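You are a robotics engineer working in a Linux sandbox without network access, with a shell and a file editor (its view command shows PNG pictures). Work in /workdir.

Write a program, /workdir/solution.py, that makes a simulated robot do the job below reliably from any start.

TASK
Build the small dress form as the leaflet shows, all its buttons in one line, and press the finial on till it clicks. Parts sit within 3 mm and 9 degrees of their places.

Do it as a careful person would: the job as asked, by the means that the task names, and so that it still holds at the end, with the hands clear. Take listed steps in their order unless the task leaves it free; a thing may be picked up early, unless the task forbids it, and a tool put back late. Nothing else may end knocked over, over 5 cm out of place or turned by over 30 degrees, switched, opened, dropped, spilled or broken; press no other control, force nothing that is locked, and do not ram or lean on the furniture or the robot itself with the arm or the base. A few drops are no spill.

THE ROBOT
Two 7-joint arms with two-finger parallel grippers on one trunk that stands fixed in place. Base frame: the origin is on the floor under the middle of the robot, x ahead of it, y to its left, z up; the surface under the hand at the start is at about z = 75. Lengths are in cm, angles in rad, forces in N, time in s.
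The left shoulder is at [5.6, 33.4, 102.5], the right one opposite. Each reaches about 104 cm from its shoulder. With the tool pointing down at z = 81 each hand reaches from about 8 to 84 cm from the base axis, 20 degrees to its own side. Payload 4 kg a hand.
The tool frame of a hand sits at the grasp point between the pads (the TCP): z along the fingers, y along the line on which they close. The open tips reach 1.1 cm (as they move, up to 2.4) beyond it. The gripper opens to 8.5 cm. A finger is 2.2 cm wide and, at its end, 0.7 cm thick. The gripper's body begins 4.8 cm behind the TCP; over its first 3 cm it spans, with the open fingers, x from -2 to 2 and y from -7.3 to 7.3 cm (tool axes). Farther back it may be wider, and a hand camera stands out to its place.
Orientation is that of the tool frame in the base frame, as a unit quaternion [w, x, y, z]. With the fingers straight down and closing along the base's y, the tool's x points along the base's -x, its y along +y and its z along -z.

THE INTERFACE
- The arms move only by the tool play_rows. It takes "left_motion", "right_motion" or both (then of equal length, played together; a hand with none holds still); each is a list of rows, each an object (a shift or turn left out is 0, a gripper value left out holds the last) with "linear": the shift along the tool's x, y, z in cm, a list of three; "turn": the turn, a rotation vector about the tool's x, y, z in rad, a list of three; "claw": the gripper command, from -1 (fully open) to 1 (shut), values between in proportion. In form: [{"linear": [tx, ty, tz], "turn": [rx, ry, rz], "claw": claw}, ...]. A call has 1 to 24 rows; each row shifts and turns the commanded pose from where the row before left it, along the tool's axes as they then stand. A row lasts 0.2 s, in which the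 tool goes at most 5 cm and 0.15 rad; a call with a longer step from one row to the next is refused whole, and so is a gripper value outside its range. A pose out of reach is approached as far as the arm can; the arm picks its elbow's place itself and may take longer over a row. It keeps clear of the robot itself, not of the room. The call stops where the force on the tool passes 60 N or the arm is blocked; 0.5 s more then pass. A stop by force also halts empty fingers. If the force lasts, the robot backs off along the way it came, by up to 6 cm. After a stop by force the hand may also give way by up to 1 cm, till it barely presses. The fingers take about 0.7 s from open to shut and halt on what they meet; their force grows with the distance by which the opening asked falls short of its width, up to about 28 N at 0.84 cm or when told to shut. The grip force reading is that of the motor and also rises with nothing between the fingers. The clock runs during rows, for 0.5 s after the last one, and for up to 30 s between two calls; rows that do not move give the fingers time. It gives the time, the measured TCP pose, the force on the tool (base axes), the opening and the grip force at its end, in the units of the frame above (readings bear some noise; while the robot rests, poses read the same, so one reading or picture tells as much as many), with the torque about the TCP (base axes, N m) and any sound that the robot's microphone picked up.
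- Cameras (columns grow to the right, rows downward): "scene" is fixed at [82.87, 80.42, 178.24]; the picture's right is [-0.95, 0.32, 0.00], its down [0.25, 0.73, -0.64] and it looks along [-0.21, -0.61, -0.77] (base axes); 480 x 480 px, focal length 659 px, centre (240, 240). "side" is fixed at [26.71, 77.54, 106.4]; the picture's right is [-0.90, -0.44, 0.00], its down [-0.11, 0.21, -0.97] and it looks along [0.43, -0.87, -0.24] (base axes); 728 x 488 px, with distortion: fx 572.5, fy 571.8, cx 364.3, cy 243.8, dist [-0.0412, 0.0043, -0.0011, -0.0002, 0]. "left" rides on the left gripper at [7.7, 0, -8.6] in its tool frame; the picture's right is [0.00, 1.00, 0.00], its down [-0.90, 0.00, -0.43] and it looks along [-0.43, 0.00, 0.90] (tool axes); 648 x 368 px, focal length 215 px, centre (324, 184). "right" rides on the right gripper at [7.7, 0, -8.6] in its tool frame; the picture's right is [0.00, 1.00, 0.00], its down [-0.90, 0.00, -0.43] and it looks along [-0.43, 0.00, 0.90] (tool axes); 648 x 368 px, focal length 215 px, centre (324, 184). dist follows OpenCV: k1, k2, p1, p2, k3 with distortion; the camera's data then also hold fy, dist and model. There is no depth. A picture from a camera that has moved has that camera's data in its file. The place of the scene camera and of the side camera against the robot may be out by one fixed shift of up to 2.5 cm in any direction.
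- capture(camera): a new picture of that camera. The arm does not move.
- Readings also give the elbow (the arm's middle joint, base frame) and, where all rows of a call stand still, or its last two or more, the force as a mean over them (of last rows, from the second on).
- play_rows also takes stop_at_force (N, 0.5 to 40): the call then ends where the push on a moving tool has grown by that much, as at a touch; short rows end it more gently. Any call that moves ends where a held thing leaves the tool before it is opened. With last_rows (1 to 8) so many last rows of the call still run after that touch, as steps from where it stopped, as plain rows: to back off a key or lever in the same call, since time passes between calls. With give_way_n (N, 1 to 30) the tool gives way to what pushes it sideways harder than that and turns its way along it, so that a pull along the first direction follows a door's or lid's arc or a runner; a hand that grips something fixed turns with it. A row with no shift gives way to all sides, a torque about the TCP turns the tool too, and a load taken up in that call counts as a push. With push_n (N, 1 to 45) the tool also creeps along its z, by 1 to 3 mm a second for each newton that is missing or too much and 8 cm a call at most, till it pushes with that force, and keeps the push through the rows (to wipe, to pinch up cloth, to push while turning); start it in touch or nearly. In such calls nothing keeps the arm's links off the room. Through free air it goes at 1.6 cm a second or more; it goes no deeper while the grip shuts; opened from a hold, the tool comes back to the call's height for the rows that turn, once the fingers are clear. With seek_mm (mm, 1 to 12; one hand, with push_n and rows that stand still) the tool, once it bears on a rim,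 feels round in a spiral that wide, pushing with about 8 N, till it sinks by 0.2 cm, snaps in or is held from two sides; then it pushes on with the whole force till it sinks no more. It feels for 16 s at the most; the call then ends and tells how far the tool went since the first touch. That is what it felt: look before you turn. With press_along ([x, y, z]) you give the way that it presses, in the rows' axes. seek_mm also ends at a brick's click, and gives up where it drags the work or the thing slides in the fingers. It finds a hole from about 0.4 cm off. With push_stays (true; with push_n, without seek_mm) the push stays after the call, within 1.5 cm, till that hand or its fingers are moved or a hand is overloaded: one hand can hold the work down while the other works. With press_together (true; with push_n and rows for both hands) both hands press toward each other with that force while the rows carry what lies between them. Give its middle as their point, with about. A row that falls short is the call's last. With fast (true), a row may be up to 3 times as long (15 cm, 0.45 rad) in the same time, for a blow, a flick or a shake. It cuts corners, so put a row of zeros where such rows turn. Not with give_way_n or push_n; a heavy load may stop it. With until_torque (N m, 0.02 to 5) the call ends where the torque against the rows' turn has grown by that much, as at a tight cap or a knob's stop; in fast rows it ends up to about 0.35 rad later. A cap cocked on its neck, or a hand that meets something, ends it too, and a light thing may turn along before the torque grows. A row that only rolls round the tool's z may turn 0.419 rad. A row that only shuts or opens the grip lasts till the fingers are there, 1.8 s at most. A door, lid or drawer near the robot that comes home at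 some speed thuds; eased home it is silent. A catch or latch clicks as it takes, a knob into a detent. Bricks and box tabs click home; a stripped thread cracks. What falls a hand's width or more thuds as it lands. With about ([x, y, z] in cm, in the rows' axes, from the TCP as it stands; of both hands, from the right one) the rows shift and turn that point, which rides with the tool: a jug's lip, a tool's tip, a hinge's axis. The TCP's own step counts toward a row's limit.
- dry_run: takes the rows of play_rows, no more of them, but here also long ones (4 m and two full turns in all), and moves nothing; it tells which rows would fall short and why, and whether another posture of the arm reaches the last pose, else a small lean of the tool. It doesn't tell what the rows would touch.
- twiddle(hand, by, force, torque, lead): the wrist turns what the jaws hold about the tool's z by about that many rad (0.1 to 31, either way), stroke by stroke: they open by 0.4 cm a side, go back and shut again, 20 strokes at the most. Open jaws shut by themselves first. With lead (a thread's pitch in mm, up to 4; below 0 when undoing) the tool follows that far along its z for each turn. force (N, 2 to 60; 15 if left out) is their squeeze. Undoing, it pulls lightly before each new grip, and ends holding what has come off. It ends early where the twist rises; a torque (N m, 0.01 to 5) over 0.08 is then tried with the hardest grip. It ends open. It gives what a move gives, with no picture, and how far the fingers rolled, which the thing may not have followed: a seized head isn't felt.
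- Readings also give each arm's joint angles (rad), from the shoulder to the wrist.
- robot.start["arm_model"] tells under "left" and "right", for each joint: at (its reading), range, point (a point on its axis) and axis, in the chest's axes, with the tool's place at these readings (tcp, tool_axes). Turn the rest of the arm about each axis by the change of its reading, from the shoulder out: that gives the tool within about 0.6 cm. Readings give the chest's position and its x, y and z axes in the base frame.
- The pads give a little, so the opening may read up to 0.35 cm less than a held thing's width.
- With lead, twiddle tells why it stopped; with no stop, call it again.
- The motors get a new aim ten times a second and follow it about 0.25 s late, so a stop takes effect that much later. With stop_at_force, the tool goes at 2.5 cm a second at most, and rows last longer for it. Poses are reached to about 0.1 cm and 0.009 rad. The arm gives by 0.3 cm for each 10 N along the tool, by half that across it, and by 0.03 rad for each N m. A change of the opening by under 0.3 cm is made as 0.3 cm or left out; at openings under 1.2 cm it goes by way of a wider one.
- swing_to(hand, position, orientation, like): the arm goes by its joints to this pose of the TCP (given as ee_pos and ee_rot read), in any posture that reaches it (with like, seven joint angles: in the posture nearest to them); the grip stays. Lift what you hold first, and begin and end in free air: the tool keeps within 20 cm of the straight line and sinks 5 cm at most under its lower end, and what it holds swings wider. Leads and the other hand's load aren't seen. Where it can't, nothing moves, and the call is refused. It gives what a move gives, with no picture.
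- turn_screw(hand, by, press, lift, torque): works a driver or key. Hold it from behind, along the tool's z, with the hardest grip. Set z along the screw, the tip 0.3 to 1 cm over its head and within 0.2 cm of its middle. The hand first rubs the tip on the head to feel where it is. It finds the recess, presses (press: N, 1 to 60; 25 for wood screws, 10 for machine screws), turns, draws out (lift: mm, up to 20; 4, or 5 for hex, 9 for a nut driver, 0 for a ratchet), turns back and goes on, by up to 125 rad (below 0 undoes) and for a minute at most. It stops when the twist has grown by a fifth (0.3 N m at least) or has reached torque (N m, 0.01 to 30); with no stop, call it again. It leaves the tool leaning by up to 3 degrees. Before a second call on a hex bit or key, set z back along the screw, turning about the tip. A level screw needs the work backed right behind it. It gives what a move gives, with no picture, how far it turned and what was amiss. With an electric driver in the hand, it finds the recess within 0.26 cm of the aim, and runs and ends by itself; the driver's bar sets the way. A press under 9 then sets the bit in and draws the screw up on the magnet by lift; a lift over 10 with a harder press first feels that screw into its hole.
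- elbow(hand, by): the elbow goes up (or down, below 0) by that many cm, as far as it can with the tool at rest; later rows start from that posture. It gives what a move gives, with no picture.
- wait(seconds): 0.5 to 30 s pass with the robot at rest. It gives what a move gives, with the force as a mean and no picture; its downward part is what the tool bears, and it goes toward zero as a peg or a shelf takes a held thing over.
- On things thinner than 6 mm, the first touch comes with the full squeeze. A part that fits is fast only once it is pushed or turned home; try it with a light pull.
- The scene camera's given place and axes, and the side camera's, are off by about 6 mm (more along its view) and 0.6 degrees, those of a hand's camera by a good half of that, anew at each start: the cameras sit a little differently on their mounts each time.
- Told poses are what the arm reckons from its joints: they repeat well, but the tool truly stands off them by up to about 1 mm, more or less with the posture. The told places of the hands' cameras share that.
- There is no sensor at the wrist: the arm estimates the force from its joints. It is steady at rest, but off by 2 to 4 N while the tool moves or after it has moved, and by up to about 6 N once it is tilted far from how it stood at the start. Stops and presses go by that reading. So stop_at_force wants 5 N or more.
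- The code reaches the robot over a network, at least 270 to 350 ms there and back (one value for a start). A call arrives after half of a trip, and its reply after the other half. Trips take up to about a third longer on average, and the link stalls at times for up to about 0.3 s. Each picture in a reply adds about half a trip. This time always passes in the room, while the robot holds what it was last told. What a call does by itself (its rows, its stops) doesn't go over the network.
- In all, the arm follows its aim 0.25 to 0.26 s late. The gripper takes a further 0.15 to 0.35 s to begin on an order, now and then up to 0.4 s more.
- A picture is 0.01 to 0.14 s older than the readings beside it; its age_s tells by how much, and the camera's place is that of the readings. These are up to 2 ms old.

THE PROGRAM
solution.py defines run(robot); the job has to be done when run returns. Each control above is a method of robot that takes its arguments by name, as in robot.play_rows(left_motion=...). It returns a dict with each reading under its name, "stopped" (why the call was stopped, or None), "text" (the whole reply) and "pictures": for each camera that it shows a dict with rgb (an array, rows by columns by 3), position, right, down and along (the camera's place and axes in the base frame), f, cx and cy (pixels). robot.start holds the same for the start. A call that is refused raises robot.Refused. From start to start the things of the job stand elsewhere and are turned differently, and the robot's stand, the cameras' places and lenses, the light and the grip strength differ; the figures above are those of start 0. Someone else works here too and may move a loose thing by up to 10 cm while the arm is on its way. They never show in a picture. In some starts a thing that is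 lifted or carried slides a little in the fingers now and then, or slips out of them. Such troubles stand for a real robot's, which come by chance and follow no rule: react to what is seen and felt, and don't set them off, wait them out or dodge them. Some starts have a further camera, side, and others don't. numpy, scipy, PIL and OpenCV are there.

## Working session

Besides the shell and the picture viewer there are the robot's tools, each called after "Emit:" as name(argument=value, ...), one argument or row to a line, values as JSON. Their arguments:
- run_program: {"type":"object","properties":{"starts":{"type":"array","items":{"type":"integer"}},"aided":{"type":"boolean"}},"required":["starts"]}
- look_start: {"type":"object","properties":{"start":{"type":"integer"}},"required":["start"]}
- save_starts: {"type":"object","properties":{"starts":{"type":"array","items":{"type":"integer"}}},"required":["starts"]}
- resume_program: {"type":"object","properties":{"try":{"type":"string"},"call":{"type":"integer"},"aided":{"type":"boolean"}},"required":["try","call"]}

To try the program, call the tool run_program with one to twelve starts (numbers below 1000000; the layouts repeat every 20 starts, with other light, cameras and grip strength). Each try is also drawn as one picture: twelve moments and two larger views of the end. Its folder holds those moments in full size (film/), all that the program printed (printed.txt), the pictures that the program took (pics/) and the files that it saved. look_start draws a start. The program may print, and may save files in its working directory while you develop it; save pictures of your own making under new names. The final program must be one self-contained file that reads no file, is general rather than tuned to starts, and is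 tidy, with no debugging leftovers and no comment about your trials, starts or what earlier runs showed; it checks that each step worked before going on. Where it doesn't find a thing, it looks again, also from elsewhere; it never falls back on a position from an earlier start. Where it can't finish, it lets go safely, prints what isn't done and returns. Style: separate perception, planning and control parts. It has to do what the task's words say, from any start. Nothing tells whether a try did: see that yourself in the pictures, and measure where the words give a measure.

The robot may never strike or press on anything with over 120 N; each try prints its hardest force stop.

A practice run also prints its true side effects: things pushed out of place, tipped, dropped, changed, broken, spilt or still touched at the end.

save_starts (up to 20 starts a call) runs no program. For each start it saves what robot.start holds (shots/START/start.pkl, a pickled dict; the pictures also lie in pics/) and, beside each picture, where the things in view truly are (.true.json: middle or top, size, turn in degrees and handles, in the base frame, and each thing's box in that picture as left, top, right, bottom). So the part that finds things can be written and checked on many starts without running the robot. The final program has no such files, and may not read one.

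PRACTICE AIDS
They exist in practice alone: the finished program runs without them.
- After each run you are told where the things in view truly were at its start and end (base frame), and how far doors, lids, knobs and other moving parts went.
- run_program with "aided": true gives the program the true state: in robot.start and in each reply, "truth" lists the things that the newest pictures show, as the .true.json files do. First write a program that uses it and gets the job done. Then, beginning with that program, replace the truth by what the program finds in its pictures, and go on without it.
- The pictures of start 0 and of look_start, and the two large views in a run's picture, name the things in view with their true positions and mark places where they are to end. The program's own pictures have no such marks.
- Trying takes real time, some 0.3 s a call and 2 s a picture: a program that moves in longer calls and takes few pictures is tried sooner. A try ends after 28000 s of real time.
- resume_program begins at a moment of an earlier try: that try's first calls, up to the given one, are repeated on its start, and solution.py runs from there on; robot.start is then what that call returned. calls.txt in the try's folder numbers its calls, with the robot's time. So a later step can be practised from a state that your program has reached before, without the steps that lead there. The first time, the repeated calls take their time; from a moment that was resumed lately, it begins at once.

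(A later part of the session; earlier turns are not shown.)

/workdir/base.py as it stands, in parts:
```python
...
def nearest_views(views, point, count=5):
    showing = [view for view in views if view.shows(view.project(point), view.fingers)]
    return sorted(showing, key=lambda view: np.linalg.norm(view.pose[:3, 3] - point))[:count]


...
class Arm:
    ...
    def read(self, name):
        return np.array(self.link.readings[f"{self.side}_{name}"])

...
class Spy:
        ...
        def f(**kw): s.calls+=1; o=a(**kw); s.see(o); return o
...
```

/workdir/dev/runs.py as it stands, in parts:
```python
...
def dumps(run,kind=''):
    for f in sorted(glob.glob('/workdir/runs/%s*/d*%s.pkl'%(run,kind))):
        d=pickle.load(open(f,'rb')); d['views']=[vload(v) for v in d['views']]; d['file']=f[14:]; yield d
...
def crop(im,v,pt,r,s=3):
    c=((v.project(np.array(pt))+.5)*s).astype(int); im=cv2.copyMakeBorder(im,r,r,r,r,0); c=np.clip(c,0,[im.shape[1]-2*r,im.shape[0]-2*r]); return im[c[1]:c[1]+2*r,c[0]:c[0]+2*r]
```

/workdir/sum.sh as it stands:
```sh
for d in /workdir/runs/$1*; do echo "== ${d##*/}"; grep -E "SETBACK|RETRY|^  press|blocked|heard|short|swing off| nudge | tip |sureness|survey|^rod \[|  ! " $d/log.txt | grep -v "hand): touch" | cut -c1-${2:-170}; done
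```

Emit:
run_program(
  starts=[100,101,102,103,104,105,106,107,108,109,110,111],
  aided=true,
)

```text
start 100: the program ran to its end; ended at 1968 s after 854 calls; force stops 0; side effects: none; picture: runs/028_start100/film.png
truly, at the start (base frame, cm): dress form foot middle [64.3, 3.8, 87.2], turned 87.0 degrees; turned column middle [77.9, -8.6, 76.6], turned -151.0 degrees; hip disc middle [50.9, 3.1, 75.4], turned 46.0 degrees; blue slice middle [67.1, 27.0, 75.8], turned -79.0 degrees; yellow slice middle [46.9, -29.5, 75.8], turned -22.0 degrees; green slice middle [50.0, 17.3, 75.8], turned -63.0 degrees; pink slice middle [76.1, 31.5, 75.8], turned 174.0 degrees; purple slice middle [48.2, -15.7, 75.8], turned 78.0 degrees; orange slice middle [76.5, 8.1, 75.8], turned 116.0 degrees; teal slice middle [57.2, -18.5, 75.8], turned -112.0 degrees; red slice middle [56.8, 33.7, 75.8], turned 21.0 degrees; cream shoulder slice middle [59.2, 23.5, 76.0], turned -93.0 degrees; neck piece middle [60.9, -6.4, 75.7], turned 42.0 degrees; neck ring middle [55.5, -37.6, 75.4], turned -173.0 degrees; top finial middle [69.4, -32.8, 76.3], turned 134.0 degrees; book middle [77.3, -20.7, 78.9], turned -96.0 degrees
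truly, at the end (base frame, cm): dress form foot middle [64.4, 3.8, 87.2], turned 87.0 degrees; turned column middle [64.3, 3.9, 78.6], turned -151.0 degrees; hip disc middle [64.5, 3.8, 80.6], turned 46.0 degrees; blue slice middle [64.4, 3.8, 81.9], turned 87.0 degrees; yellow slice middle [64.4, 3.8, 83.5], turned 88.0 degrees; green slice middle [64.3, 3.8, 85.1], turned 88.0 degrees; pink slice middle [64.4, 3.8, 86.7], turned 87.0 degrees; purple slice middle [64.6, 3.8, 88.2], turned 87.0 degrees; orange slice middle [65.0, 3.8, 89.8], turned 88.0 degrees; teal slice middle [64.9, 3.8, 91.4], turned 88.0 degrees; red slice middle [64.5, 3.8, 93.0], turned 88.0 degrees; cream shoulder slice middle [64.4, 3.8, 94.9], turned 88.0 degrees; neck piece middle [64.5, 3.8, 96.6], turned 42.0 degrees; neck ring middle [64.4, 3.8, 97.8], turned -144.0 degrees; top finial middle [64.4, 3.8, 99.8], turned 135.0 degrees
Setback: the left arm fell short: stopped in row 10 (left hand): the held thing left the tool; the commanded pose is now the measured one.
Done: the form is built and the finial has clicked.

start 101: the program ran to its end; ended at 2073 s after 913 calls; force stops 0; side effects: none; picture: runs/028_start101/film.png
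truly, at the start (base frame, cm): dress form foot middle [67.1, 6.2, 87.2], turned 5.0 degrees; turned column middle [56.5, 8.6, 76.6], turned -54.0 degrees; hip disc middle [46.6, 3.7, 75.4], turned -174.0 degrees; blue slice middle [59.8, 34.5, 75.8], turned -44.0 degrees; yellow slice middle [54.0, -14.2, 75.8], turned -69.0 degrees; green slice middle [47.5, 20.4, 75.8], turned 84.0 degrees; pink slice middle [76.3, 31.4, 75.8], turned 22.0 degrees; purple slice middle [54.7, -2.6, 75.8], turned 177.0 degrees; orange slice middle [71.3, 20.6, 75.8], turned -100.0 degrees; teal slice middle [74.5, -31.5, 75.8], turned 161.0 degrees; red slice middle [48.2, 37.4, 75.8], turned -25.0 degrees; cream shoulder slice middle [61.0, 22.1, 76.0], turned -64.0 degrees; neck piece middle [76.9, 7.6, 75.7], turned -65.0 degrees; neck ring middle [67.9, -5.0, 75.4], turned -131.0 degrees; top finial middle [51.5, -37.3, 76.3], turned -11.0 degrees
truly, at the end (base frame, cm): dress form foot middle [67.2, 6.3, 87.2], turned 5.0 degrees; turned column middle [67.2, 6.3, 78.6], turned -26.0 degrees; hip disc middle [67.2, 6.3, 80.6], turned -174.0 degrees; blue slice middle [67.2, 6.3, 81.9], turned 4.0 degrees; yellow slice middle [67.2, 6.3, 83.5], turned 4.0 degrees; green slice middle [67.2, 6.3, 85.1], turned 4.0 degrees; pink slice middle [67.2, 6.3, 86.7], turned 4.0 degrees; purple slice middle [67.3, 6.0, 88.2], turned 4.0 degrees; orange slice middle [67.2, 5.7, 89.8], turned 4.0 degrees; teal slice middle [67.3, 5.7, 91.4], turned 5.0 degrees; red slice middle [67.3, 6.1, 93.0], turned 5.0 degrees; cream shoulder slice middle [67.2, 6.3, 94.9], turned 5.0 degrees; neck piece middle [67.3, 6.3, 96.6], turned -66.0 degrees; neck ring middle [67.2, 6.3, 97.8], turned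 -73.0 degrees; top finial middle [67.2, 6.3, 99.8], turned 18.0 degrees
Setback: the green slice is not where it should be.
Done: the form is built and the finial has clicked.

start 102: the program ran to its end; ended at 1615 s after 716 calls; force stops 0; side effects: none; picture: runs/028_start102/film.png
truly, at the start (base frame, cm): dress form foot middle [55.8, 2.0, 87.2], turned -177.0 degrees; turned column middle [62.9, 13.0, 76.6], turned -156.0 degrees; hip disc middle [42.0, 3.3, 75.4], turned -138.0 degrees; blue slice middle [59.6, 38.7, 75.8], turned -106.0 degrees; yellow slice middle [47.3, -17.3, 75.8], turned -149.0 degrees; green slice middle [49.5, 23.5, 75.8], turned 126.0 degrees; pink slice middle [70.6, 34.2, 75.8], turned -53.0 degrees; purple slice middle [42.6, -6.5, 75.8], turned -174.0 degrees; orange slice middle [60.9, 28.2, 75.8], turned -169.0 degrees; teal slice middle [70.7, 7.9, 75.8], turned -109.0 degrees; red slice middle [45.1, 35.9, 75.8], turned -132.0 degrees; cream shoulder slice middle [49.3, 12.6, 76.0], turned -173.0 degrees; neck piece middle [70.8, 25.0, 75.7], turned 47.0 degrees; neck ring middle [58.4, -32.9, 75.4], turned 61.0 degrees; top finial middle [52.9, -9.4, 76.3], turned -45.0 degrees; book middle [72.3, -15.7, 78.9], turned -96.0 degrees
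truly, at the end (base frame, cm): dress form foot middle [55.9, 2.0, 87.2], turned -177.0 degrees; turned column middle [55.9, 2.1, 78.6], turned -127.0 degrees; hip disc middle [55.9, 2.1, 80.6], turned -139.0 degrees; blue slice middle [55.9, 2.0, 81.9], turned 3.0 degrees; yellow slice middle [55.9, 2.0, 83.5], turned 3.0 degrees; green slice middle [55.9, 2.0, 85.1], turned 3.0 degrees; pink slice middle [55.9, 2.0, 86.7], turned 3.0 degrees; purple slice middle [55.9, 1.7, 88.2], turned 5.0 degrees; orange slice middle [55.9, 1.4, 89.8], turned 4.0 degrees; teal slice middle [55.9, 1.4, 91.4], turned 4.0 degrees; red slice middle [55.9, 1.8, 93.0], turned 4.0 degrees; cream shoulder slice middle [55.9, 2.0, 94.9], turned 3.0 degrees; neck piece middle [55.9, 2.1, 96.6], turned 47.0 degrees; neck ring middle [56.0, 2.0, 97.8], turned 61.0 degrees; top finial middle [55.9, 2.0, 99.8], turned -46.0 degrees
Done: the form is built and the finial has clicked.

start 103: the program ran to its end; ended at 1960 s after 864 calls; force stops 0; side effects: none; picture: runs/028_start103/film.png
truly, at the start (base frame, cm): dress form foot middle [63.8, -1.5, 87.2], turned 166.0 degrees; turned column middle [59.9, -14.9, 76.6], turned -93.0 degrees; hip disc middle [46.1, -2.3, 75.4], turned 50.0 degrees; blue slice middle [71.6, 32.0, 75.8], turned 9.0 degrees; yellow slice middle [49.7, -28.7, 75.8], turned -3.0 degrees; green slice middle [49.3, 12.7, 75.8], turned 99.0 degrees; pink slice middle [71.5, 23.9, 75.8], turned 2.0 degrees; purple slice middle [50.6, -19.5, 75.8], turned 86.0 degrees; orange slice middle [67.7, 12.7, 75.8], turned 75.0 degrees; teal slice middle [61.2, -24.6, 75.8], turned -102.0 degrees; red slice middle [59.4, 27.9, 75.8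], turned -151.0 degrees; cream shoulder slice middle [58.0, 17.2, 76.0], turned -91.0 degrees; neck piece middle [79.6, -8.3, 75.7], turned -71.0 degrees; neck ring middle [46.7, -45.2, 75.4], turned 9.0 degrees; top finial middle [54.9, -42.3, 76.3], turned -72.0 degrees; book middle [77.3, -20.7, 78.9], turned -96.0 degrees
truly, at the end (base frame, cm): dress form foot middle [63.8, -1.4, 87.2], turned 165.0 degrees; turned column middle [63.9, -1.5, 78.6], turned -93.0 degrees; hip disc middle [63.9, -1.5, 80.6], turned 49.0 degrees; blue slice middle [63.8, -1.4, 81.9], turned -15.0 degrees; yellow slice middle [63.9, -1.5, 83.5], turned -16.0 degrees; green slice middle [63.9, -1.4, 85.1], turned -16.0 degrees; pink slice middle [63.9, -1.4, 86.7], turned -15.0 degrees; purple slice middle [63.8, -1.7, 88.2], turned -15.0 degrees; orange slice middle [63.7, -2.0, 89.8], turned -14.0 degrees; teal slice middle [63.7, -2.0, 91.4], turned -16.0 degrees; red slice middle [63.8, -1.7, 93.0], turned -15.0 degrees; cream shoulder slice middle [63.9, -1.5, 94.9], turned -15.0 degrees; neck piece middle [63.9, -1.5, 96.6], turned -128.0 degrees; neck ring middle [63.9, -1.5, 97.8], turned 9.0 degrees; top finial middle [63.8, -1.4, 99.8], turned -73.0 degrees; book middle [77.4, -50.1, 78.9], turned -88.0 degrees
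Done: the form is built and the finial has clicked.

start 104: the program ran to its end; ended at 1687 s after 763 calls; force stops 0; side effects: none; picture: runs/028_start104/film.png
truly, at the start (base frame, cm): dress form foot middle [71.7, -7.2, 87.2], turned 40.0 degrees; turned column middle [48.4, -1.4, 76.6], turned -47.0 degrees; hip disc middle [62.5, -21.5, 75.4], turned 107.0 degrees; blue slice middle [60.0, 26.8, 75.8], turned -85.0 degrees; yellow slice middle [57.4, -46.9, 75.8], turned -27.0 degrees; green slice middle [49.6, 10.4, 75.8], turned -74.0 degrees; pink slice middle [76.3, 26.3, 75.8], turned -57.0 degrees; purple slice middle [49.6, -11.2, 75.8], turned 111.0 degrees; orange slice middle [68.9, 10.7, 75.8], turned -34.0 degrees; teal slice middle [51.3, -36.2, 75.8], turned 143.0 degrees; red slice middle [50.0, 27.4, 75.8], turned 27.0 degrees; cream shoulder slice middle [57.9, 7.0, 76.0], turned -80.0 degrees; neck piece middle [77.7, 8.9, 75.7], turned 9.0 degrees; neck ring middle [71.9, -36.9, 75.4], turned -109.0 degrees; top finial middle [57.9, -14.9, 76.3], turned 102.0 degrees; book middle [77.3, -25.7, 78.9], turned -96.0 degrees
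truly, at the end (base frame, cm): dress form foot middle [71.8, -7.2, 87.2], turned 40.0 degrees; turned column middle [71.7, -7.2, 78.6], turned -49.0 degrees; hip disc middle [71.8, -7.3, 80.6], turned 107.0 degrees; blue slice middle [71.8, -7.2, 81.9], turned 39.0 degrees; yellow slice middle [71.8, -7.2, 83.5], turned 39.0 degrees; green slice middle [71.7, -7.2, 85.1], turned 39.0 degrees; pink slice middle [71.8, -7.2, 86.7], turned 39.0 degrees; purple slice middle [71.9, -7.5, 88.2], turned 39.0 degrees; orange slice middle [72.1, -7.7, 89.8], turned 39.0 degrees; teal slice middle [72.1, -7.7, 91.4], turned 39.0 degrees; red slice middle [71.9, -7.3, 93.0], turned 39.0 degrees; cream shoulder slice middle [71.8, -7.2, 94.9], turned 38.0 degrees; neck piece middle [71.8, -7.3, 96.6], turned 9.0 degrees; neck ring middle [71.8, -7.3, 97.8], turned -108.0 degrees; top finial middle [71.8, -7.2, 99.8], turned 103.0 degrees
Done: the form is built and the finial has clicked.

start 105: the program ran to its end; ended at 1767 s after 809 calls; force stops 0; side effects: none; picture: runs/028_start105/film.png
truly, at the start (base frame, cm): dress form foot middle [65.9, 8.6, 87.2], turned -100.0 degrees; turned column middle [62.1, -6.4, 76.6], turned -28.0 degrees; hip disc middle [59.8, -15.5, 75.4], turned 136.0 degrees; blue slice middle [52.3, 31.1, 75.8], turned 51.0 degrees; yellow slice middle [55.2, -42.7, 75.8], turned 96.0 degrees; green slice middle [51.0, 13.8, 75.8], turned -123.0 degrees; pink slice middle [65.8, 38.9, 75.8], turned 28.0 degrees; purple slice middle [51.9, -6.0, 75.8], turned -27.0 degrees; orange slice middle [64.5, 28.7, 75.8], turned -127.0 degrees; teal slice middle [55.3, -25.0, 75.8], turned 168.0 degrees; red slice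 middle [76.1, 38.1, 75.8], turned 117.0 degrees; cream shoulder slice middle [77.3, 17.9, 76.0], turned -100.0 degrees; neck piece middle [76.9, -1.1, 75.7], turned 25.0 degrees; neck ring middle [73.1, -30.7, 75.4], turned -128.0 degrees; top finial middle [51.1, -33.2, 76.3], turned -162.0 degrees; book middle [77.3, -15.7, 78.9], turned -96.0 degrees
truly, at the end (base frame, cm): dress form foot middle [65.9, 8.7, 87.2], turned -100.0 degrees; turned column middle [66.0, 8.7, 78.6], turned 1.0 degrees; hip disc middle [66.0, 8.7, 80.6], turned 165.0 degrees; blue slice middle [65.9, 8.7, 81.9], turned 79.0 degrees; yellow slice middle [65.9, 8.7, 83.5], turned 79.0 degrees; green slice middle [65.9, 8.7, 85.1], turned 78.0 degrees; pink slice middle [65.9, 8.7, 86.7], turned 79.0 degrees; purple slice middle [66.2, 8.6, 88.2], turned 79.0 degrees; orange slice middle [66.5, 8.5, 89.8], turned 79.0 degrees; teal slice middle [66.5, 8.6, 91.4], turned 79.0 degrees; red slice middle [66.1, 8.7, 93.0], turned 79.0 degrees; cream shoulder slice middle [65.9, 8.7, 94.9], turned 79.0 degrees; neck piece middle [65.9, 8.7, 96.6], turned 81.0 degrees; neck ring middle [66.0, 8.6, 97.8], turned 172.0 degrees; top finial middle [65.9, 8.7, 99.8], turned -133.0 degrees
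Done: the form is built and the finial has clicked.

start 106: the program ran to its end; ended at 3636 s after 1642 calls; force stops 0; side effects: none; picture: runs/028_start106/film.png
truly, at the start (base frame, cm): dress form foot middle [71.8, -9.6, 87.2], turned -89.0 degrees; turned column middle [60.8, -4.9, 76.6], turned -19.0 degrees; hip disc middle [69.1, 2.3, 75.4], turned 61.0 degrees; blue slice middle [65.8, 28.5, 75.8], turned -89.0 degrees; yellow slice middle [75.5, -38.6, 75.8], turned -6.0 degrees; green slice middle [57.2, 9.2, 75.8], turned -85.0 degrees; pink slice middle [75.8, 28.3, 75.8], turned 50.0 degrees; purple slice middle [65.4, -34.6, 75.8], turned 69.0 degrees; orange slice middle [80.9, 4.1, 75.8], turned -158.0 degrees; teal slice middle [64.2, -23.3, 75.8], turned 43.0 degrees; red slice middle [54.3, 24.1, 75.8], turned 174.0 degrees; cream shoulder slice middle [70.4, 12.7, 76.0], turned 124.0 degrees; neck piece middle [83.6, 11.3, 75.7], turned 93.0 degrees; neck ring middle [54.0, -30.4, 75.4], turned -35.0 degrees; top finial middle [54.1, -38.6, 76.3], turned 73.0 degrees
truly, at the end (base frame, cm): dress form foot middle [71.8, -9.6, 87.2], turned -89.0 degrees; turned column middle [71.9, -9.6, 78.6], turned -17.0 degrees; hip disc middle [71.9, -9.6, 80.6], turned 90.0 degrees; blue slice middle [71.8, -9.5, 81.9], turned -88.0 degrees; yellow slice middle [71.8, -9.5, 83.5], turned -87.0 degrees; green slice middle [71.8, -9.5, 85.1], turned -88.0 degrees; pink slice middle [71.8, -9.5, 86.7], turned -88.0 degrees; purple slice middle [71.5, -9.6, 88.2], turned -88.0 degrees; orange slice middle [71.2, -9.6, 89.8], turned -87.0 degrees; teal slice middle [71.2, -9.6, 91.4], turned -87.0 degrees; red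 slice middle [71.6, -9.5, 93.0], turned -88.0 degrees; cream shoulder slice middle [86.7, 14.6, 76.6], turned 89.0 degrees; neck piece middle [83.5, 11.3, 75.7], turned 94.0 degrees; neck ring middle [54.0, -30.4, 75.4], turned -35.0 degrees; top finial middle [54.1, -38.6, 76.3], turned 73.0 degrees
Setback: the pink slice has slipped out.
Setback: the left arm fell short: stopped in row 6 (left hand): the held thing left the tool; the commanded pose is now the measured one.
Setback: no way was found to the shoulder slice.
Setback: no way was found to the shoulder slice.
Setback: no way was found to the shoulder slice.
Setback: no way was found to the shoulder slice.
Setback: no way was found to the shoulder slice.
Setback: no way was found to the shoulder slice.
Not done: these parts are not on the rod: shoulder slice, neck piece, neck ring, finial.

start 107: the program ran to its end; ended at 1779 s after 795 calls; force stops 0; side effects: none; picture: runs/028_start107/film.png
truly, at the start (base frame, cm): dress form foot middle [51.8, -0.5, 87.2], turned 172.0 degrees; turned column middle [73.1, -32.7, 76.6], turned 5.0 degrees; hip disc middle [62.5, -15.9, 75.4], turned 108.0 degrees; blue slice middle [58.4, 24.7, 75.8], turned -3.0 degrees; yellow slice middle [53.0, -45.6, 75.8], turned -161.0 degrees; green slice middle [49.2, 12.1, 75.8], turned 24.0 degrees; pink slice middle [68.2, 32.9, 75.8], turned 72.0 degrees; purple slice middle [63.9, -2.5, 75.8], turned -106.0 degrees; orange slice middle [74.3, 8.1, 75.8], turned 137.0 degrees; teal slice middle [59.7, -27.3, 75.8], turned -174.0 degrees; red slice middle [53.3, 34.0, 75.8], turned -92.0 degrees; cream shoulder slice middle [63.1, 14.5, 76.0], turned 14.0 degrees; neck piece middle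 [73.3, -1.4, 75.7], turned 131.0 degrees; neck ring middle [51.9, -20.4, 75.4], turned 160.0 degrees; top finial middle [49.6, -33.0, 76.3], turned -153.0 degrees; book middle [77.3, -20.7, 78.9], turned -96.0 degrees
truly, at the end (base frame, cm): dress form foot middle [51.9, -0.4, 87.2], turned 172.0 degrees; turned column middle [51.9, -0.5, 78.6], turned 5.0 degrees; hip disc middle [51.9, -0.4, 80.6], turned 108.0 degrees; blue slice middle [51.9, -0.4, 81.9], turned -8.0 degrees; yellow slice middle [51.8, -0.5, 83.5], turned -9.0 degrees; green slice middle [51.9, -0.5, 85.1], turned -8.0 degrees; pink slice middle [51.9, -0.4, 86.7], turned -8.0 degrees; purple slice middle [51.8, -0.7, 88.2], turned -8.0 degrees; orange slice middle [51.8, -1.0, 89.8], turned -8.0 degrees; teal slice middle [51.8, -1.0, 91.4], turned -8.0 degrees; red slice middle [51.9, -0.6, 93.0], turned -8.0 degrees; cream shoulder slice middle [51.9, -0.4, 94.9], turned -9.0 degrees; neck piece middle [51.9, -0.5, 96.6], turned 132.0 degrees; neck ring middle [51.9, -0.4, 97.8], turned 160.0 degrees; top finial middle [51.9, -0.4, 99.8], turned -152.0 degrees
Setback: the pink slice is not where it should be.
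Done: the form is built and the finial has clicked.

start 108: the program ran to its end; ended at 1685 s after 744 calls; force stops 0; side effects: none; picture: runs/028_start108/film.png
truly, at the start (base frame, cm): dress form foot middle [68.6, 7.0, 87.2], turned -91.0 degrees; turned column middle [62.6, -32.9, 76.6], turned -23.0 degrees; hip disc middle [55.7, 12.6, 75.4], turned -135.0 degrees; blue slice middle [65.2, 31.9, 75.8], turned 78.0 degrees; yellow slice middle [57.9, -17.9, 75.8], turned 130.0 degrees; green slice middle [53.1, 26.3, 75.8], turned -31.0 degrees; pink slice middle [77.1, 36.6, 75.8], turned -115.0 degrees; purple slice middle [58.0, -5.3, 75.8], turned -51.0 degrees; orange slice middle [77.3, 22.1, 75.8], turned 100.0 degrees; teal slice middle [58.8, -44.3, 75.8], turned 122.0 degrees; red slice middle [55.1, 38.5, 75.8], turned -21.0 degrees; cream shoulder slice middle [65.6, 16.9, 76.0], turned 179.0 degrees; neck piece middle [81.5, -1.0, 75.7], turned -21.0 degrees; neck ring middle [61.1, -26.5, 75.4], turned -4.0 degrees; top finial middle [72.9, -26.5, 76.3], turned 164.0 degrees
truly, at the end (base frame, cm): dress form foot middle [68.7, 7.0, 87.2], turned -91.0 degrees; turned column middle [68.7, 7.0, 78.6], turned -22.0 degrees; hip disc middle [68.7, 7.0, 80.6], turned -135.0 degrees; blue slice middle [68.7, 7.0, 81.9], turned 89.0 degrees; yellow slice middle [68.6, 7.0, 83.5], turned 89.0 degrees; green slice middle [68.7, 7.0, 85.1], turned 89.0 degrees; pink slice middle [68.7, 6.9, 86.7], turned 89.0 degrees; purple slice middle [68.9, 7.0, 88.2], turned 89.0 degrees; orange slice middle [69.3, 6.9, 89.8], turned 90.0 degrees; teal slice middle [69.3, 6.9, 91.4], turned 89.0 degrees; red slice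 middle [68.8, 6.9, 93.0], turned 89.0 degrees; cream shoulder slice middle [68.7, 7.0, 94.9], turned 89.0 degrees; neck piece middle [68.7, 7.0, 96.6], turned -22.0 degrees; neck ring middle [68.8, 7.0, 97.8], turned -3.0 degrees; top finial middle [68.7, 7.0, 99.8], turned -166.0 degrees
Setback: the pink slice is not where it should be.
Done: the form is built and the finial has clicked.

start 109: the program ran to its end; ended at 1595 s after 700 calls; force stops 0; side effects: none; picture: runs/028_start109/film.png
truly, at the start (base frame, cm): dress form foot middle [64.7, 0.8, 87.2], turned -94.0 degrees; turned column middle [73.9, 11.6, 76.6], turned 60.0 degrees; hip disc middle [52.9, -6.4, 75.4], turned 2.0 degrees; blue slice middle [64.1, 33.1, 75.8], turned -116.0 degrees; yellow slice middle [57.1, -41.7, 75.8], turned 23.0 degrees; green slice middle [48.6, 3.9, 75.8], turned -129.0 degrees; pink slice middle [66.5, 21.1, 75.8], turned 106.0 degrees; purple slice middle [54.7, -14.9, 75.8], turned -117.0 degrees; orange slice middle [48.1, 16.3, 75.8], turned 45.0 degrees; teal slice middle [50.1, -27.4, 75.8], turned -168.0 degrees; red slice middle [48.3, 29.7, 75.8], turned -164.0 degrees; cream shoulder slice middle [63.7, 11.2, 76.0], turned 174.0 degrees; neck piece middle [58.0, 18.4, 75.7], turned -17.0 degrees; neck ring middle [70.2, -38.1, 75.4], turned 27.0 degrees; top finial middle [62.1, -31.7, 76.3], turned 79.0 degrees; book middle [77.3, -20.7, 78.9], turned -96.0 degrees
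truly, at the end (base frame, cm): dress form foot middle [64.8, 0.9, 87.2], turned -94.0 degrees; turned column middle [64.8, 0.9, 78.6], turned 61.0 degrees; hip disc middle [64.8, 0.9, 80.6], turned 1.0 degrees; blue slice middle [64.8, 0.9, 81.9], turned 87.0 degrees; yellow slice middle [64.8, 0.9, 83.5], turned 86.0 degrees; green slice middle [64.8, 0.9, 85.1], turned 87.0 degrees; pink slice middle [64.7, 0.9, 86.7], turned 87.0 degrees; purple slice middle [65.0, 0.9, 88.2], turned 88.0 degrees; orange slice middle [65.4, 0.9, 89.8], turned 87.0 degrees; teal slice middle [65.3, 0.9, 91.4], turned 86.0 degrees; red slice middle [64.9, 0.9, 93.0], turned 87.0 degrees; cream shoulder slice middle [64.8, 0.9, 94.9], turned 87.0 degrees; neck piece middle [64.8, 0.8, 96.6], turned -18.0 degrees; neck ring middle [64.8, 0.9, 97.8], turned 83.0 degrees; top finial middle [64.8, 0.9, 99.8], turned 79.0 degrees
Done: the form is built and the finial has clicked.

start 110: the program ran to its end; ended at 2878 s after 1333 calls; force stops 0; side effects: none; picture: runs/028_start110/film.png
truly, at the start (base frame, cm): dress form foot middle [66.8, 12.0, 87.2], turned 156.0 degrees; turned column middle [80.6, 1.1, 76.6], turned -80.0 degrees; hip disc middle [49.5, 18.4, 75.4], turned 121.0 degrees; blue slice middle [58.7, 39.9, 75.8], turned -84.0 degrees; yellow slice middle [48.8, -8.8, 75.8], turned -74.0 degrees; green slice middle [49.8, 26.8, 75.8], turned 5.0 degrees; pink slice middle [67.8, 37.8, 75.8], turned -111.0 degrees; purple slice middle [59.2, -17.0, 75.8], turned -94.0 degrees; orange slice middle [66.4, 25.7, 75.8], turned -87.0 degrees; teal slice middle [49.8, 4.7, 75.8], turned -83.0 degrees; red slice middle [49.9, 39.9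, 75.8], turned -88.0 degrees; cream shoulder slice middle [59.1, 26.0, 76.0], turned -95.0 degrees; neck piece middle [75.3, 24.3, 75.7], turned -10.0 degrees; neck ring middle [51.7, -25.0, 75.4], turned -47.0 degrees; top finial middle [67.6, -24.1, 76.3], turned 54.0 degrees
truly, at the end (base frame, cm): dress form foot middle [66.9, 12.0, 87.2], turned 157.0 degrees; turned column middle [66.9, 12.1, 78.6], turned -22.0 degrees; hip disc middle [66.9, 12.1, 80.6], turned 120.0 degrees; blue slice middle [66.9, 12.0, 81.9], turned -24.0 degrees; yellow slice middle [66.9, 12.0, 83.5], turned -23.0 degrees; green slice middle [66.8, 12.0, 85.1], turned -24.0 degrees; pink slice middle [66.9, 12.0, 86.7], turned -23.0 degrees; purple slice middle [66.8, 11.8, 88.2], turned -24.0 degrees; orange slice middle [66.6, 11.5, 89.8], turned -23.0 degrees; teal slice middle [66.6, 11.5, 91.4], turned -24.0 degrees; red slice middle [66.8, 11.9, 93.0], turned -23.0 degrees; cream shoulder slice middle [66.9, 12.0, 94.9], turned -23.0 degrees; neck piece middle [66.9, 12.0, 96.6], turned -14.0 degrees; neck ring middle [66.9, 12.0, 97.8], turned -47.0 degrees; top finial middle [66.9, 12.0, 99.8], turned 54.0 degrees
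Setback: the pink slice has slipped out.
Setback: the orange slice is not where it should be.
Setback: the left arm fell short: stopped in row 8 (left hand): the held thing left the tool; the commanded pose is now the measured one.
Done: the form is built and the finial has clicked.

start 111: the program ran to its end; ended at 3046 s after 1418 calls; force stops 0; side effects: none; picture: runs/028_start111/film.png
truly, at the start (base frame, cm): dress form foot middle [67.6, 10.1, 87.2], turned 175.0 degrees; turned column middle [45.9, -10.4, 76.6], turned -159.0 degrees; hip disc middle [46.1, 8.7, 75.4], turned 82.0 degrees; blue slice middle [55.4, 32.1, 75.8], turned 55.0 degrees; yellow slice middle [43.0, -39.7, 75.8], turned -41.0 degrees; green slice middle [43.6, 18.5, 75.8], turned -169.0 degrees; pink slice middle [65.3, 24.6, 75.8], turned 175.0 degrees; purple slice middle [48.4, -2.5, 75.8], turned -44.0 degrees; orange slice middle [68.0, -3.8, 75.8], turned 89.0 degrees; teal slice middle [64.1, -35.6, 75.8], turned -78.0 degrees; red slice middle [43.1, 31.8, 75.8], turned 78.0 degrees; cream shoulder slice middle [56.7, 20.4, 76.0], turned -81.0 degrees; neck piece middle [73.5, 36.1, 75.7], turned -115.0 degrees; neck ring middle [56.2, 5.6, 75.4], turned -44.0 degrees; top finial middle [57.8, -14.4, 76.3], turned -179.0 degrees; book middle [72.3, -20.7, 78.9], turned -96.0 degrees
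truly, at the end (base frame, cm): dress form foot middle [67.6, 10.2, 87.2], turned 175.0 degrees; turned column middle [67.6, 10.2, 78.6], turned -158.0 degrees; hip disc middle [67.7, 10.2, 80.6], turned 82.0 degrees; blue slice middle [67.7, 10.1, 81.9], turned -5.0 degrees; yellow slice middle [67.7, 10.2, 83.5], turned -6.0 degrees; green slice middle [67.7, 10.2, 85.1], turned -6.0 degrees; pink slice middle [67.7, 10.1, 86.7], turned -6.0 degrees; purple slice middle [67.6, 9.9, 88.2], turned -6.0 degrees; orange slice middle [67.6, 9.6, 89.8], turned -5.0 degrees; teal slice middle [67.6, 9.6, 91.4], turned -5.0 degrees; red slice middle [67.7, 10.0, 93.0], turned -6.0 degrees; cream shoulder slice middle [66.0, 22.2, 76.7], turned 26.0 degrees; neck piece middle [73.5, 36.1, 75.7], turned -115.0 degrees; neck ring middle [56.2, 5.6, 75.4], turned -44.0 degrees; top finial middle [57.8, -14.4, 76.3], turned -179.0 degrees; book middle [72.4, -50.1, 78.9], turned -88.0 degrees
Setback: the green slice is not where it should be.
Setback: the teal slice has slipped out.
Setback: the left arm fell short: stopped in row 5 (left hand): the held thing left the tool; the commanded pose is now the measured one.
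Setback: no way was found to the shoulder slice.
Setback: no way was found to the shoulder slice.
Setback: no way was found to the shoulder slice.
Setback: no way was found to the shoulder slice.
Setback: no way was found to the shoulder slice.
Setback: no way was found to the shoulder slice.
Not done: these parts are not on the rod: shoulder slice, neck piece, neck ring, finial.
```

```bash
cd /workdir; for r in 106 111; do sed -n '/shoulder slice \(shift\|mount\)/,$p' runs/028_start$r/log.txt | grep -v "rod fits" | cut -c1-190 | head -24; done; cat > t.py <<'E'
from dev.runs import *
ims=[]
for run in ['028_start106','028_start111']:
    d=list(dumps(run,'survey'))[-1]; t=d['truth']['cream shoulder slice']; print(t,d['file']); c=np.array(t['centre'])
    row=[]
    for v in nearest_views(d['views'],c,10):
        row.append(cv2.resize(crop(up(gam(v.rgb[...,::-1]),3),v,c,130),(300,300)))
    ims+=[np.hstack(row[:5]),np.hstack(row[5:])]
cv2.imwrite('v.png',np.vstack(ims))
E
python t.py
```

```text
2007.5 call 888 d 77 shoulder slice shift left lean 0.25 yaw 0.0 to [70.00 12.00 75.00 y-87.5 t0.0]
  spot shoulder slice moved [0.06 0.  ] score 0.87 1.0 [70.40 12.81 75.01 y123.9 t0.0] T[70.4, 12.7, 76.0] y124.0 t0
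  grip 3.82 3.64 38.2 [0.7 0.5 0.4]
  down [-0.01  0.02  0.04] [ 0.1 -0.3  2.5] 3.64
  spot shoulder slice moved [0.22 0.  ] score 0.95 1.0 [69.97 12.22 74.99 y-87.7 t0.0] T[70.0, 12.2, 76.0] y-88.0 t0
2063.5 call 909 d 80 shoulder slice mount left lean 1.03 yaw 3.14 to [71.82 -9.42 93.90 y-87.5 t0.0]
  spot shoulder slice moved [0.09 0.  ] score 0.99 1.0 [70.00 12.30 74.99 y-87.8 t0.0] T[70.0, 12.2, 76.0] y-88.0 t0
  grip 3.82 3.64 37.6 [ 0.1  0.  -0.8]
  held <-0.06 -0.02 -0.02 | -0.1 0.4 0.1> (0.96, 0.99) 167 [71.28 0.93 100.40 y-87.3 t0.8] T[71.3, 0.8, 101.4] y-88.0 t0
  stand [71.81 -9.44 99.50 y-87.5 t0.0] 0.83 60 T[71.8, -9.6, 87.2] y-89.0 t0
    ! 2110.2 {'heard': 'thud'} stopped in row 6 (left hand): the held thing left the tool; the commanded pose is now the measured one
    short left 4.0 0.006 [-0.03  1.03 -0.57  0.83  2.57 -1.1  -1.62]
SETBACK 2139.0 the left arm fell short: stopped in row 6 (left hand): the held thing left the tool; the commanded pose is now the measured one
survey 2354.6 missing ['shoulder slice'] fallen []
rod [71.82 -9.69 99.55 y91.9 t0.0] 0.65 T[71.8, -9.6, 87.2] y-89.0 t0
  mounted <0.12 -0.06 -0.27 | -0.0 0.0 -1.5> 0.32 0.1 T[86.7, 14.6, 76.6] y89.0 t121 T[71.8, -9.6, 87.2] y-89.0 t0
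SETBACK 2398.1 no way was found to the shoulder slice
survey 2601.6 missing ['shoulder slice'] fallen []
rod [71.82 -9.70 99.54 y91.3 t0.0] 0.65 T[71.8, -9.6, 87.2] y-89.0 t0
  mounted <0.13 -0.08 -0.30 | -0.0 -0.1 -1.5> 0.33 0.11 T[86.7, 14.6, 76.6] y89.0 t121 T[71.8, -9.6, 87.2] y-89.0 t0
SETBACK 2645.6 no way was found to the shoulder slice
survey 2849.2 missing ['shoulder slice'] fallen []
rod [71.82 -9.70 99.56 y90.9 t0.1] 0.67 T[71.8, -9.6, 87.2] y-89.0 t0
  mounted <0.15 -0.07 -0.36 | -0.0 -0.2 -1.2> 0.35 0.11 T[86.7, 14.6, 76.6] y89.0 t121 T[71.8, -9.6, 87.2] y-89.0 t0
1489.5 call 676 d 69 shoulder slice shift left lean 0.0 yaw 3.14 to [65.50 22.50 75.00 y-5.7 t0.0]
  spot shoulder slice moved [0.06 0.  ] score 0.83 0.87 [56.72 20.41 74.98 y-81.3 t0.0] T[56.7, 20.4, 76.0] y-81.0 t0
  grip 3.82 3.63 40.5 [2.7 0.6 0.3]
  down [ 0.03  0.03 -0.03] [1.6 0.9 5.2] 3.63
  spot shoulder slice moved [0.21 0.  ] score 0.76 0.82 [65.67 22.61 74.99 y-5.5 t0.0] T[65.6, 22.5, 76.0] y-6.0 t0
1534.0 call 696 d 72 shoulder slice mount left lean 1.03 yaw 3.14 to [67.69 10.18 93.90 y-5.7 t0.0]
  spot shoulder slice moved [0.02 0.  ] score 0.99 1.0 [65.68 22.60 74.99 y-5.8 t0.0] T[65.6, 22.5, 76.0] y-6.0 t0
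  grip 3.82 3.69 41.1 [2.1 0.7 0.1]
    ! 1562.6 {} stopped in row 5 (left hand): the held thing left the tool; the commanded pose is now the measured one
    short left 11.3 0.008 [-0.45  0.98 -1.14  2.19 -0.69 -1.12  1.05]
SETBACK 1581.5 the left arm fell short: stopped in row 5 (left hand): the held thing left the tool; the commanded pose is now the measured one
survey 1784.8 missing ['shoulder slice'] fallen []
rod [67.74 10.26 99.48 y-5.3 t0.0] 0.72 T[67.6, 10.2, 87.2] y175.0 t0
  mounted <0.06 0.01 0.02 | -0.0 -0.1 -0.1> 0.48 0.22 T[66.0, 22.2, 76.7] y26.0 t106 T[67.6, 10.2, 87.2] y175.0 t0
SETBACK 1827.6 no way was found to the shoulder slice
survey 2027.7 missing ['shoulder slice'] fallen []
rod [67.74 10.25 99.46 y174.4 t0.0] 0.71 T[67.6, 10.2, 87.2] y175.0 t0
  mounted <0.07 0.02 -0.01 | 0.0 -0.1 0.0> 0.46 0.2 T[66.0, 22.2, 76.7] y26.0 t106 T[67.6, 10.2, 87.2] y175.0 t0
SETBACK 2071.1 no way was found to the shoulder slice
survey 2273.4 missing ['shoulder slice'] fallen []
rod [67.75 10.27 99.49 y174.3 t0.0] 0.71 T[67.6, 10.2, 87.2] y175.0 t0
  mounted <0.07 0.00 0.02 | -0.0 -0.1 -0.0> 0.47 0.21 T[66.0, 22.2, 76.7] y26.0 t106 T[67.6, 10.2, 87.2] y175.0 t0
SETBACK 2315.8 no way was found to the shoulder slice
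survey 2517.3 missing ['shoulder slice'] fallen []
{'name': 'cream shoulder slice', 'centre': [86.7, 14.6, 76.6], 'size': [8.9, 3.8, 2.1], 'yaw': 89.0, 'tilt': 121, 'foot_top_z': [74.5, 78.8]} 028_start106/d098_survey.pkl
{'name': 'cream shoulder slice', 'centre': [66.0, 22.2, 76.7], 'size': [8.9, 3.8, 2.1], 'yaw': 26.0, 'tilt': 106, 'foot_top_z': [74.6, 78.8]} 028_start111/d089_survey.pkl
```

View /workdir/v.png

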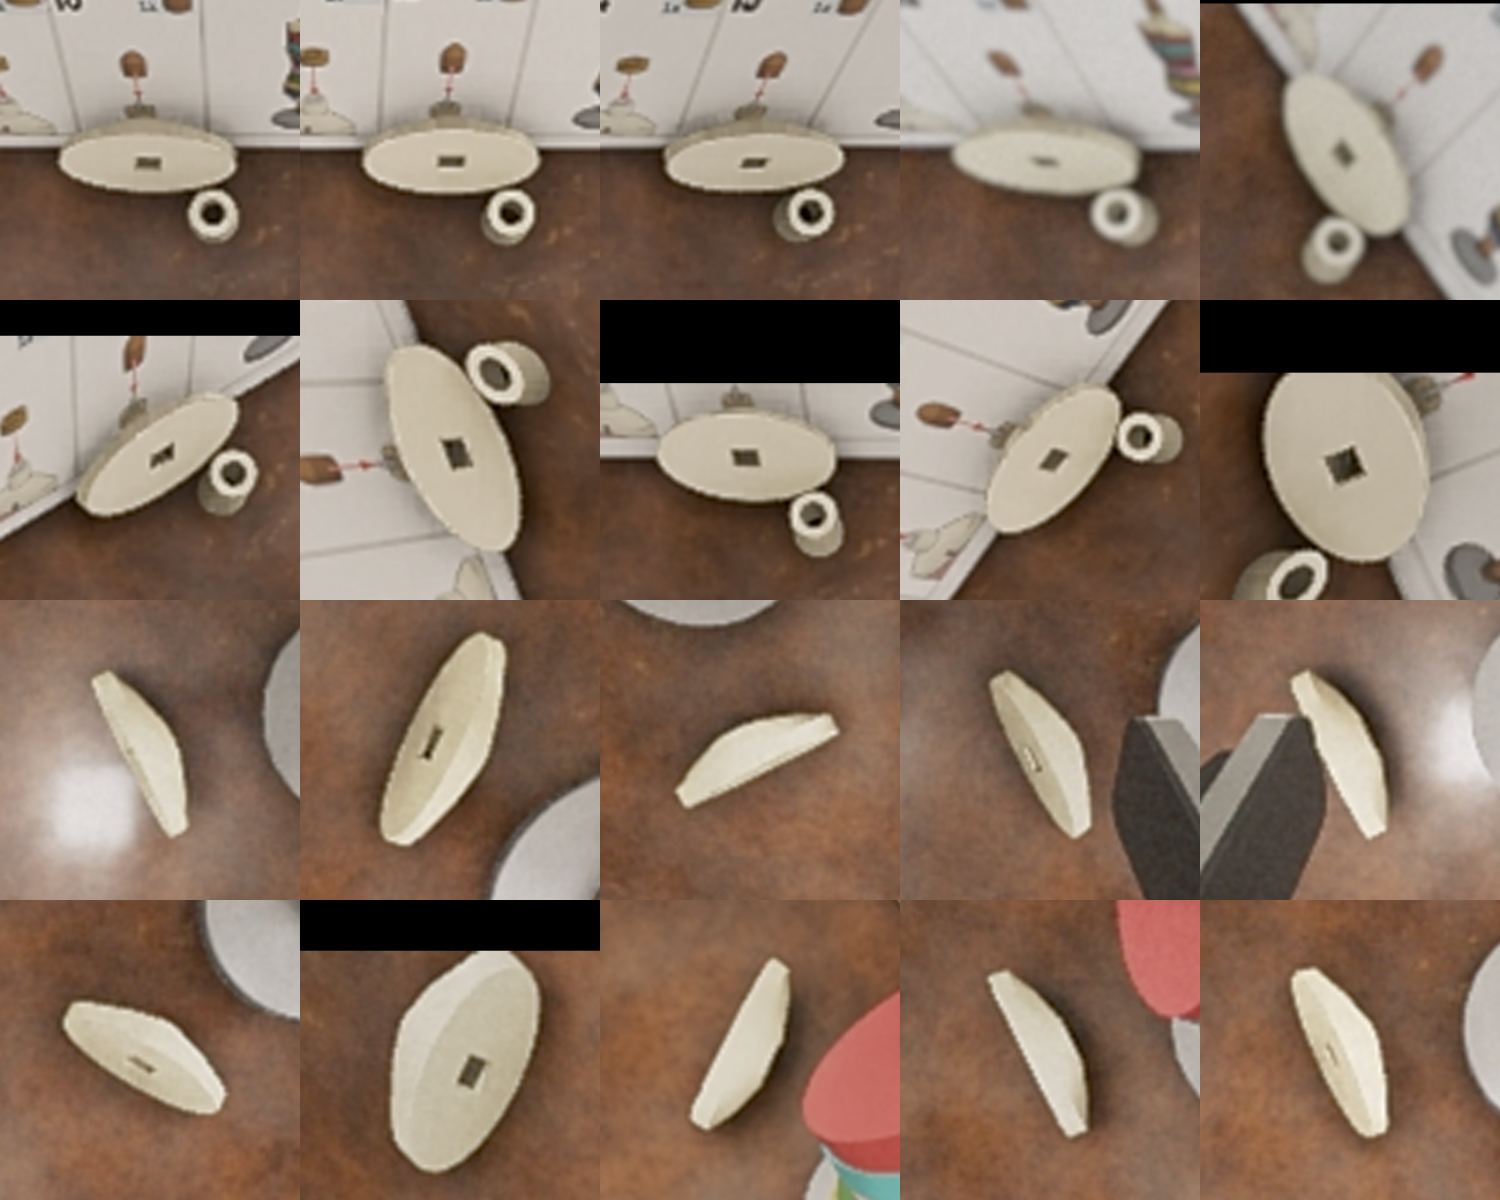

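```bash
cd /workdir && cat > dev/slips.py <<'E'
import re,glob,pickle,sys
import numpy as np
sys.path.insert(0,'/workdir')
N={'shoulder slice':'cream shoulder slice','finial':'top finial'}
for run in sorted(sum((glob.glob('/workdir/runs/%s*'%r) for r in sys.argv[1:]),[])):
    L=open(run+'/log.txt').read().splitlines(); trip=None; seen=set()
    for i,l in enumerate(L):
        m=re.match(r'([\d.]+) call \d+ d (\d+) (.*?) (shift|mount|tip|nudge|press) (\w+) lean (\S+)',l)
        if m: trip=m; stage='lift/carry'
        if l.startswith('  held'): stage='at rod'
        if ('left the tool' in l or 'slipped out' in l) and trip and trip[2] not in seen:
            seen.add(trip[2]); f=[g for g in sorted(glob.glob(run+'/d*_survey.pkl')) if int(g[-14:-11])>int(trip[2])]
            if not f: continue
            t=pickle.load(open(f[0],'rb'))['truth'].get(N.get(trip[3],trip[3])); t0=pickle.load(open(glob.glob(run+'/d%03d*'%int(trip[2]))[0],'rb'))['truth'].get(N.get(trip[3],trip[3]))
            print(run[-12:],trip[3],trip[4],trip[6][:4],stage,'thud' if 'thud' in l else '',re.findall(r'row \d+',l),'tilt',t['tilt'],'z',t['centre'][2],'moved %.0f'%np.linalg.norm(np.subtract(t['centre'],t0['centre'])))
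E
python -m dev.slips 017 021 025 027 028 | grep -v "025_start1[69] teal\|021_start13 red"; sh sum.sh 028 150 | grep -v "^rod\|^survey.*missing \[\] fallen \[\]\|sureness\|snap\|press\|short\|no way\|missing \['shoulder"
```

```text
/021_start13 hip disc mount 1.03 lift/carry  ['row 5'] tilt 0 z 75.4 moved 0
/021_start15 green slice mount 1.03 lift/carry  ['row 5'] tilt 0 z 75.8 moved 4
/025_start16 hip disc mount 1.03 lift/carry  ['row 5'] tilt 0 z 75.4 moved 0
/025_start17 yellow slice shift 0.75 lift/carry  ['row 6'] tilt 180 z 75.8 moved 15
/025_start17 teal slice mount 1.03 at rod  ['row 4'] tilt 0 z 91.5 moved 22
/025_start17 neck piece mount 1.03 lift/carry  ['row 5'] tilt 0 z 75.7 moved 0
/025_start60 red slice mount 1.03 lift/carry  ['row 5'] tilt 0 z 75.8 moved 0
/027_start13 yellow slice shift 0.0 lift/carry  ['row 10'] tilt 0 z 75.8 moved 4
/027_start16 teal slice shift -0.2 lift/carry  ['row 5'] tilt 0 z 75.8 moved 1
028_start100 pink slice shift 0.25 lift/carry  ['row 10'] tilt 0 z 75.8 moved 10
028_start106 pink slice mount 1.03 lift/carry  ['row 5'] tilt 0 z 75.8 moved 0
028_start106 shoulder slice mount 1.03 at rod thud ['row 6'] tilt 121 z 76.6 moved 17
028_start110 pink slice shift 0.0 lift/carry  ['row 5'] tilt 0 z 75.8 moved 0
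028_start110 orange slice shift 0.0 lift/carry  ['row 7'] tilt 0 z 75.8 moved 36
028_start110 teal slice mount 1.03 lift/carry thud ['row 8'] tilt 0 z 75.8 moved 8
028_start111 teal slice shift 0.0 lift/carry  ['row 5'] tilt 0 z 75.8 moved 1
028_start111 shoulder slice mount 1.03 lift/carry  ['row 5'] tilt 106 z 76.7 moved 1
== 028_start100
  RETRY
    ! 871.4 {} stopped in row 10 (left hand): the held thing left the tool; the commanded pose is now the measured one
    swing off right [-1.4   0.26 -1.29  1.55 -0.43  0.66  0.81] [-0.98  1.14 -2.39  1.55  1.53  1.41 -0.46]
    swing off right [-1.31  0.77 -1.94  1.54  0.92  0.83 -0.2 ] [-0.98  1.14 -2.39  1.55  1.53  1.41 -0.46]
== 028_start101
  RETRY
SETBACK 635.9 the green slice is not where it should be
    swing off right [-0.42  0.08 -0.04  1.57  0.01  1.5  -0.37] [-1.25  0.87 -2.05  1.55 -1.79 -1.05  2.55]
1262.9 call 561 d 61 teal slice nudge right lean 0.25 yaw 0.26 to [66.25 -31.70 75.02 y161.3 t0.0]
== 028_start102
  RETRY
== 028_start103
1058.3 call 462 d 50 teal slice nudge right lean 0.25 yaw 0.0 to [61.14 -27.79 75.05 y-101.8 t0.0]
== 028_start104
    swing off right [-1.35  0.7  -1.87  1.54  0.62  0.76  0.07] [-1.01  1.11 -2.35  1.55  1.4   1.31 -0.37]
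    swing off right [-1.2   0.93 -2.11  1.54  1.07  1.   -0.23] [-1.01  1.11 -2.35  1.55  1.4   1.31 -0.37]
== 028_start105
1031.5 call 470 d 58 shoulder slice nudge left lean 0.25 yaw 3.67 to [75.52 22.59 75.03 y-99.9 t0.0]
1210.5 call 552 d 61 shoulder slice nudge left lean 0.25 yaw 3.67 to [76.93 26.73 75.02 y-100.4 t0.0]
== 028_start106
366.9 call 162 d 15 yellow slice nudge right lean 0.5 yaw 3.67 to [72.75 -39.95 74.98 y-5.1 t0.0]
539.8 call 243 d 18 yellow slice nudge right lean 0.25 yaw 3.4 to [70.73 -39.57 74.97 y-10.9 t0.0]
707.7 call 324 d 21 yellow slice nudge right lean 0.25 yaw 4.19 to [69.75 -41.24 74.97 y-13.2 t0.0]
    ! 1197.3 {} stopped in row 5 (left hand): the held thing left the tool; the commanded pose is now the measured one
SETBACK 1214.3 the pink slice has slipped out
    ! 2110.2 {'heard': 'thud'} stopped in row 6 (left hand): the held thing left the tool; the commanded pose is now the measured one
== 028_start107
SETBACK 689.4 the pink slice is not where it should be
  RETRY
== 028_start108
SETBACK 687.1 the pink slice is not where it should be
== 028_start109
== 028_start110
    ! 1137.4 {} stopped in row 5 (left hand): the held thing left the tool; the commanded pose is now the measured one
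SETBACK 1152.4 the pink slice has slipped out
    ! 1647.6 {} stopped in row 7 (left hand): the held thing left the tool; the commanded pose is now the measured one
SETBACK 1672.3 the orange slice is not where it should be
    ! 2047.7 {'heard': 'thud'} stopped in row 8 (left hand): the held thing left the tool; the commanded pose is now the measured one
== 028_start111
SETBACK 518.0 the green slice is not where it should be
    ! 1117.7 {} stopped in row 5 (right hand): the held thing left the tool; the commanded pose is now the measured one
SETBACK 1133.0 the teal slice has slipped out
    ! 1562.6 {} stopped in row 5 (left hand): the held thing left the tool; the commanded pose is now the measured one
```

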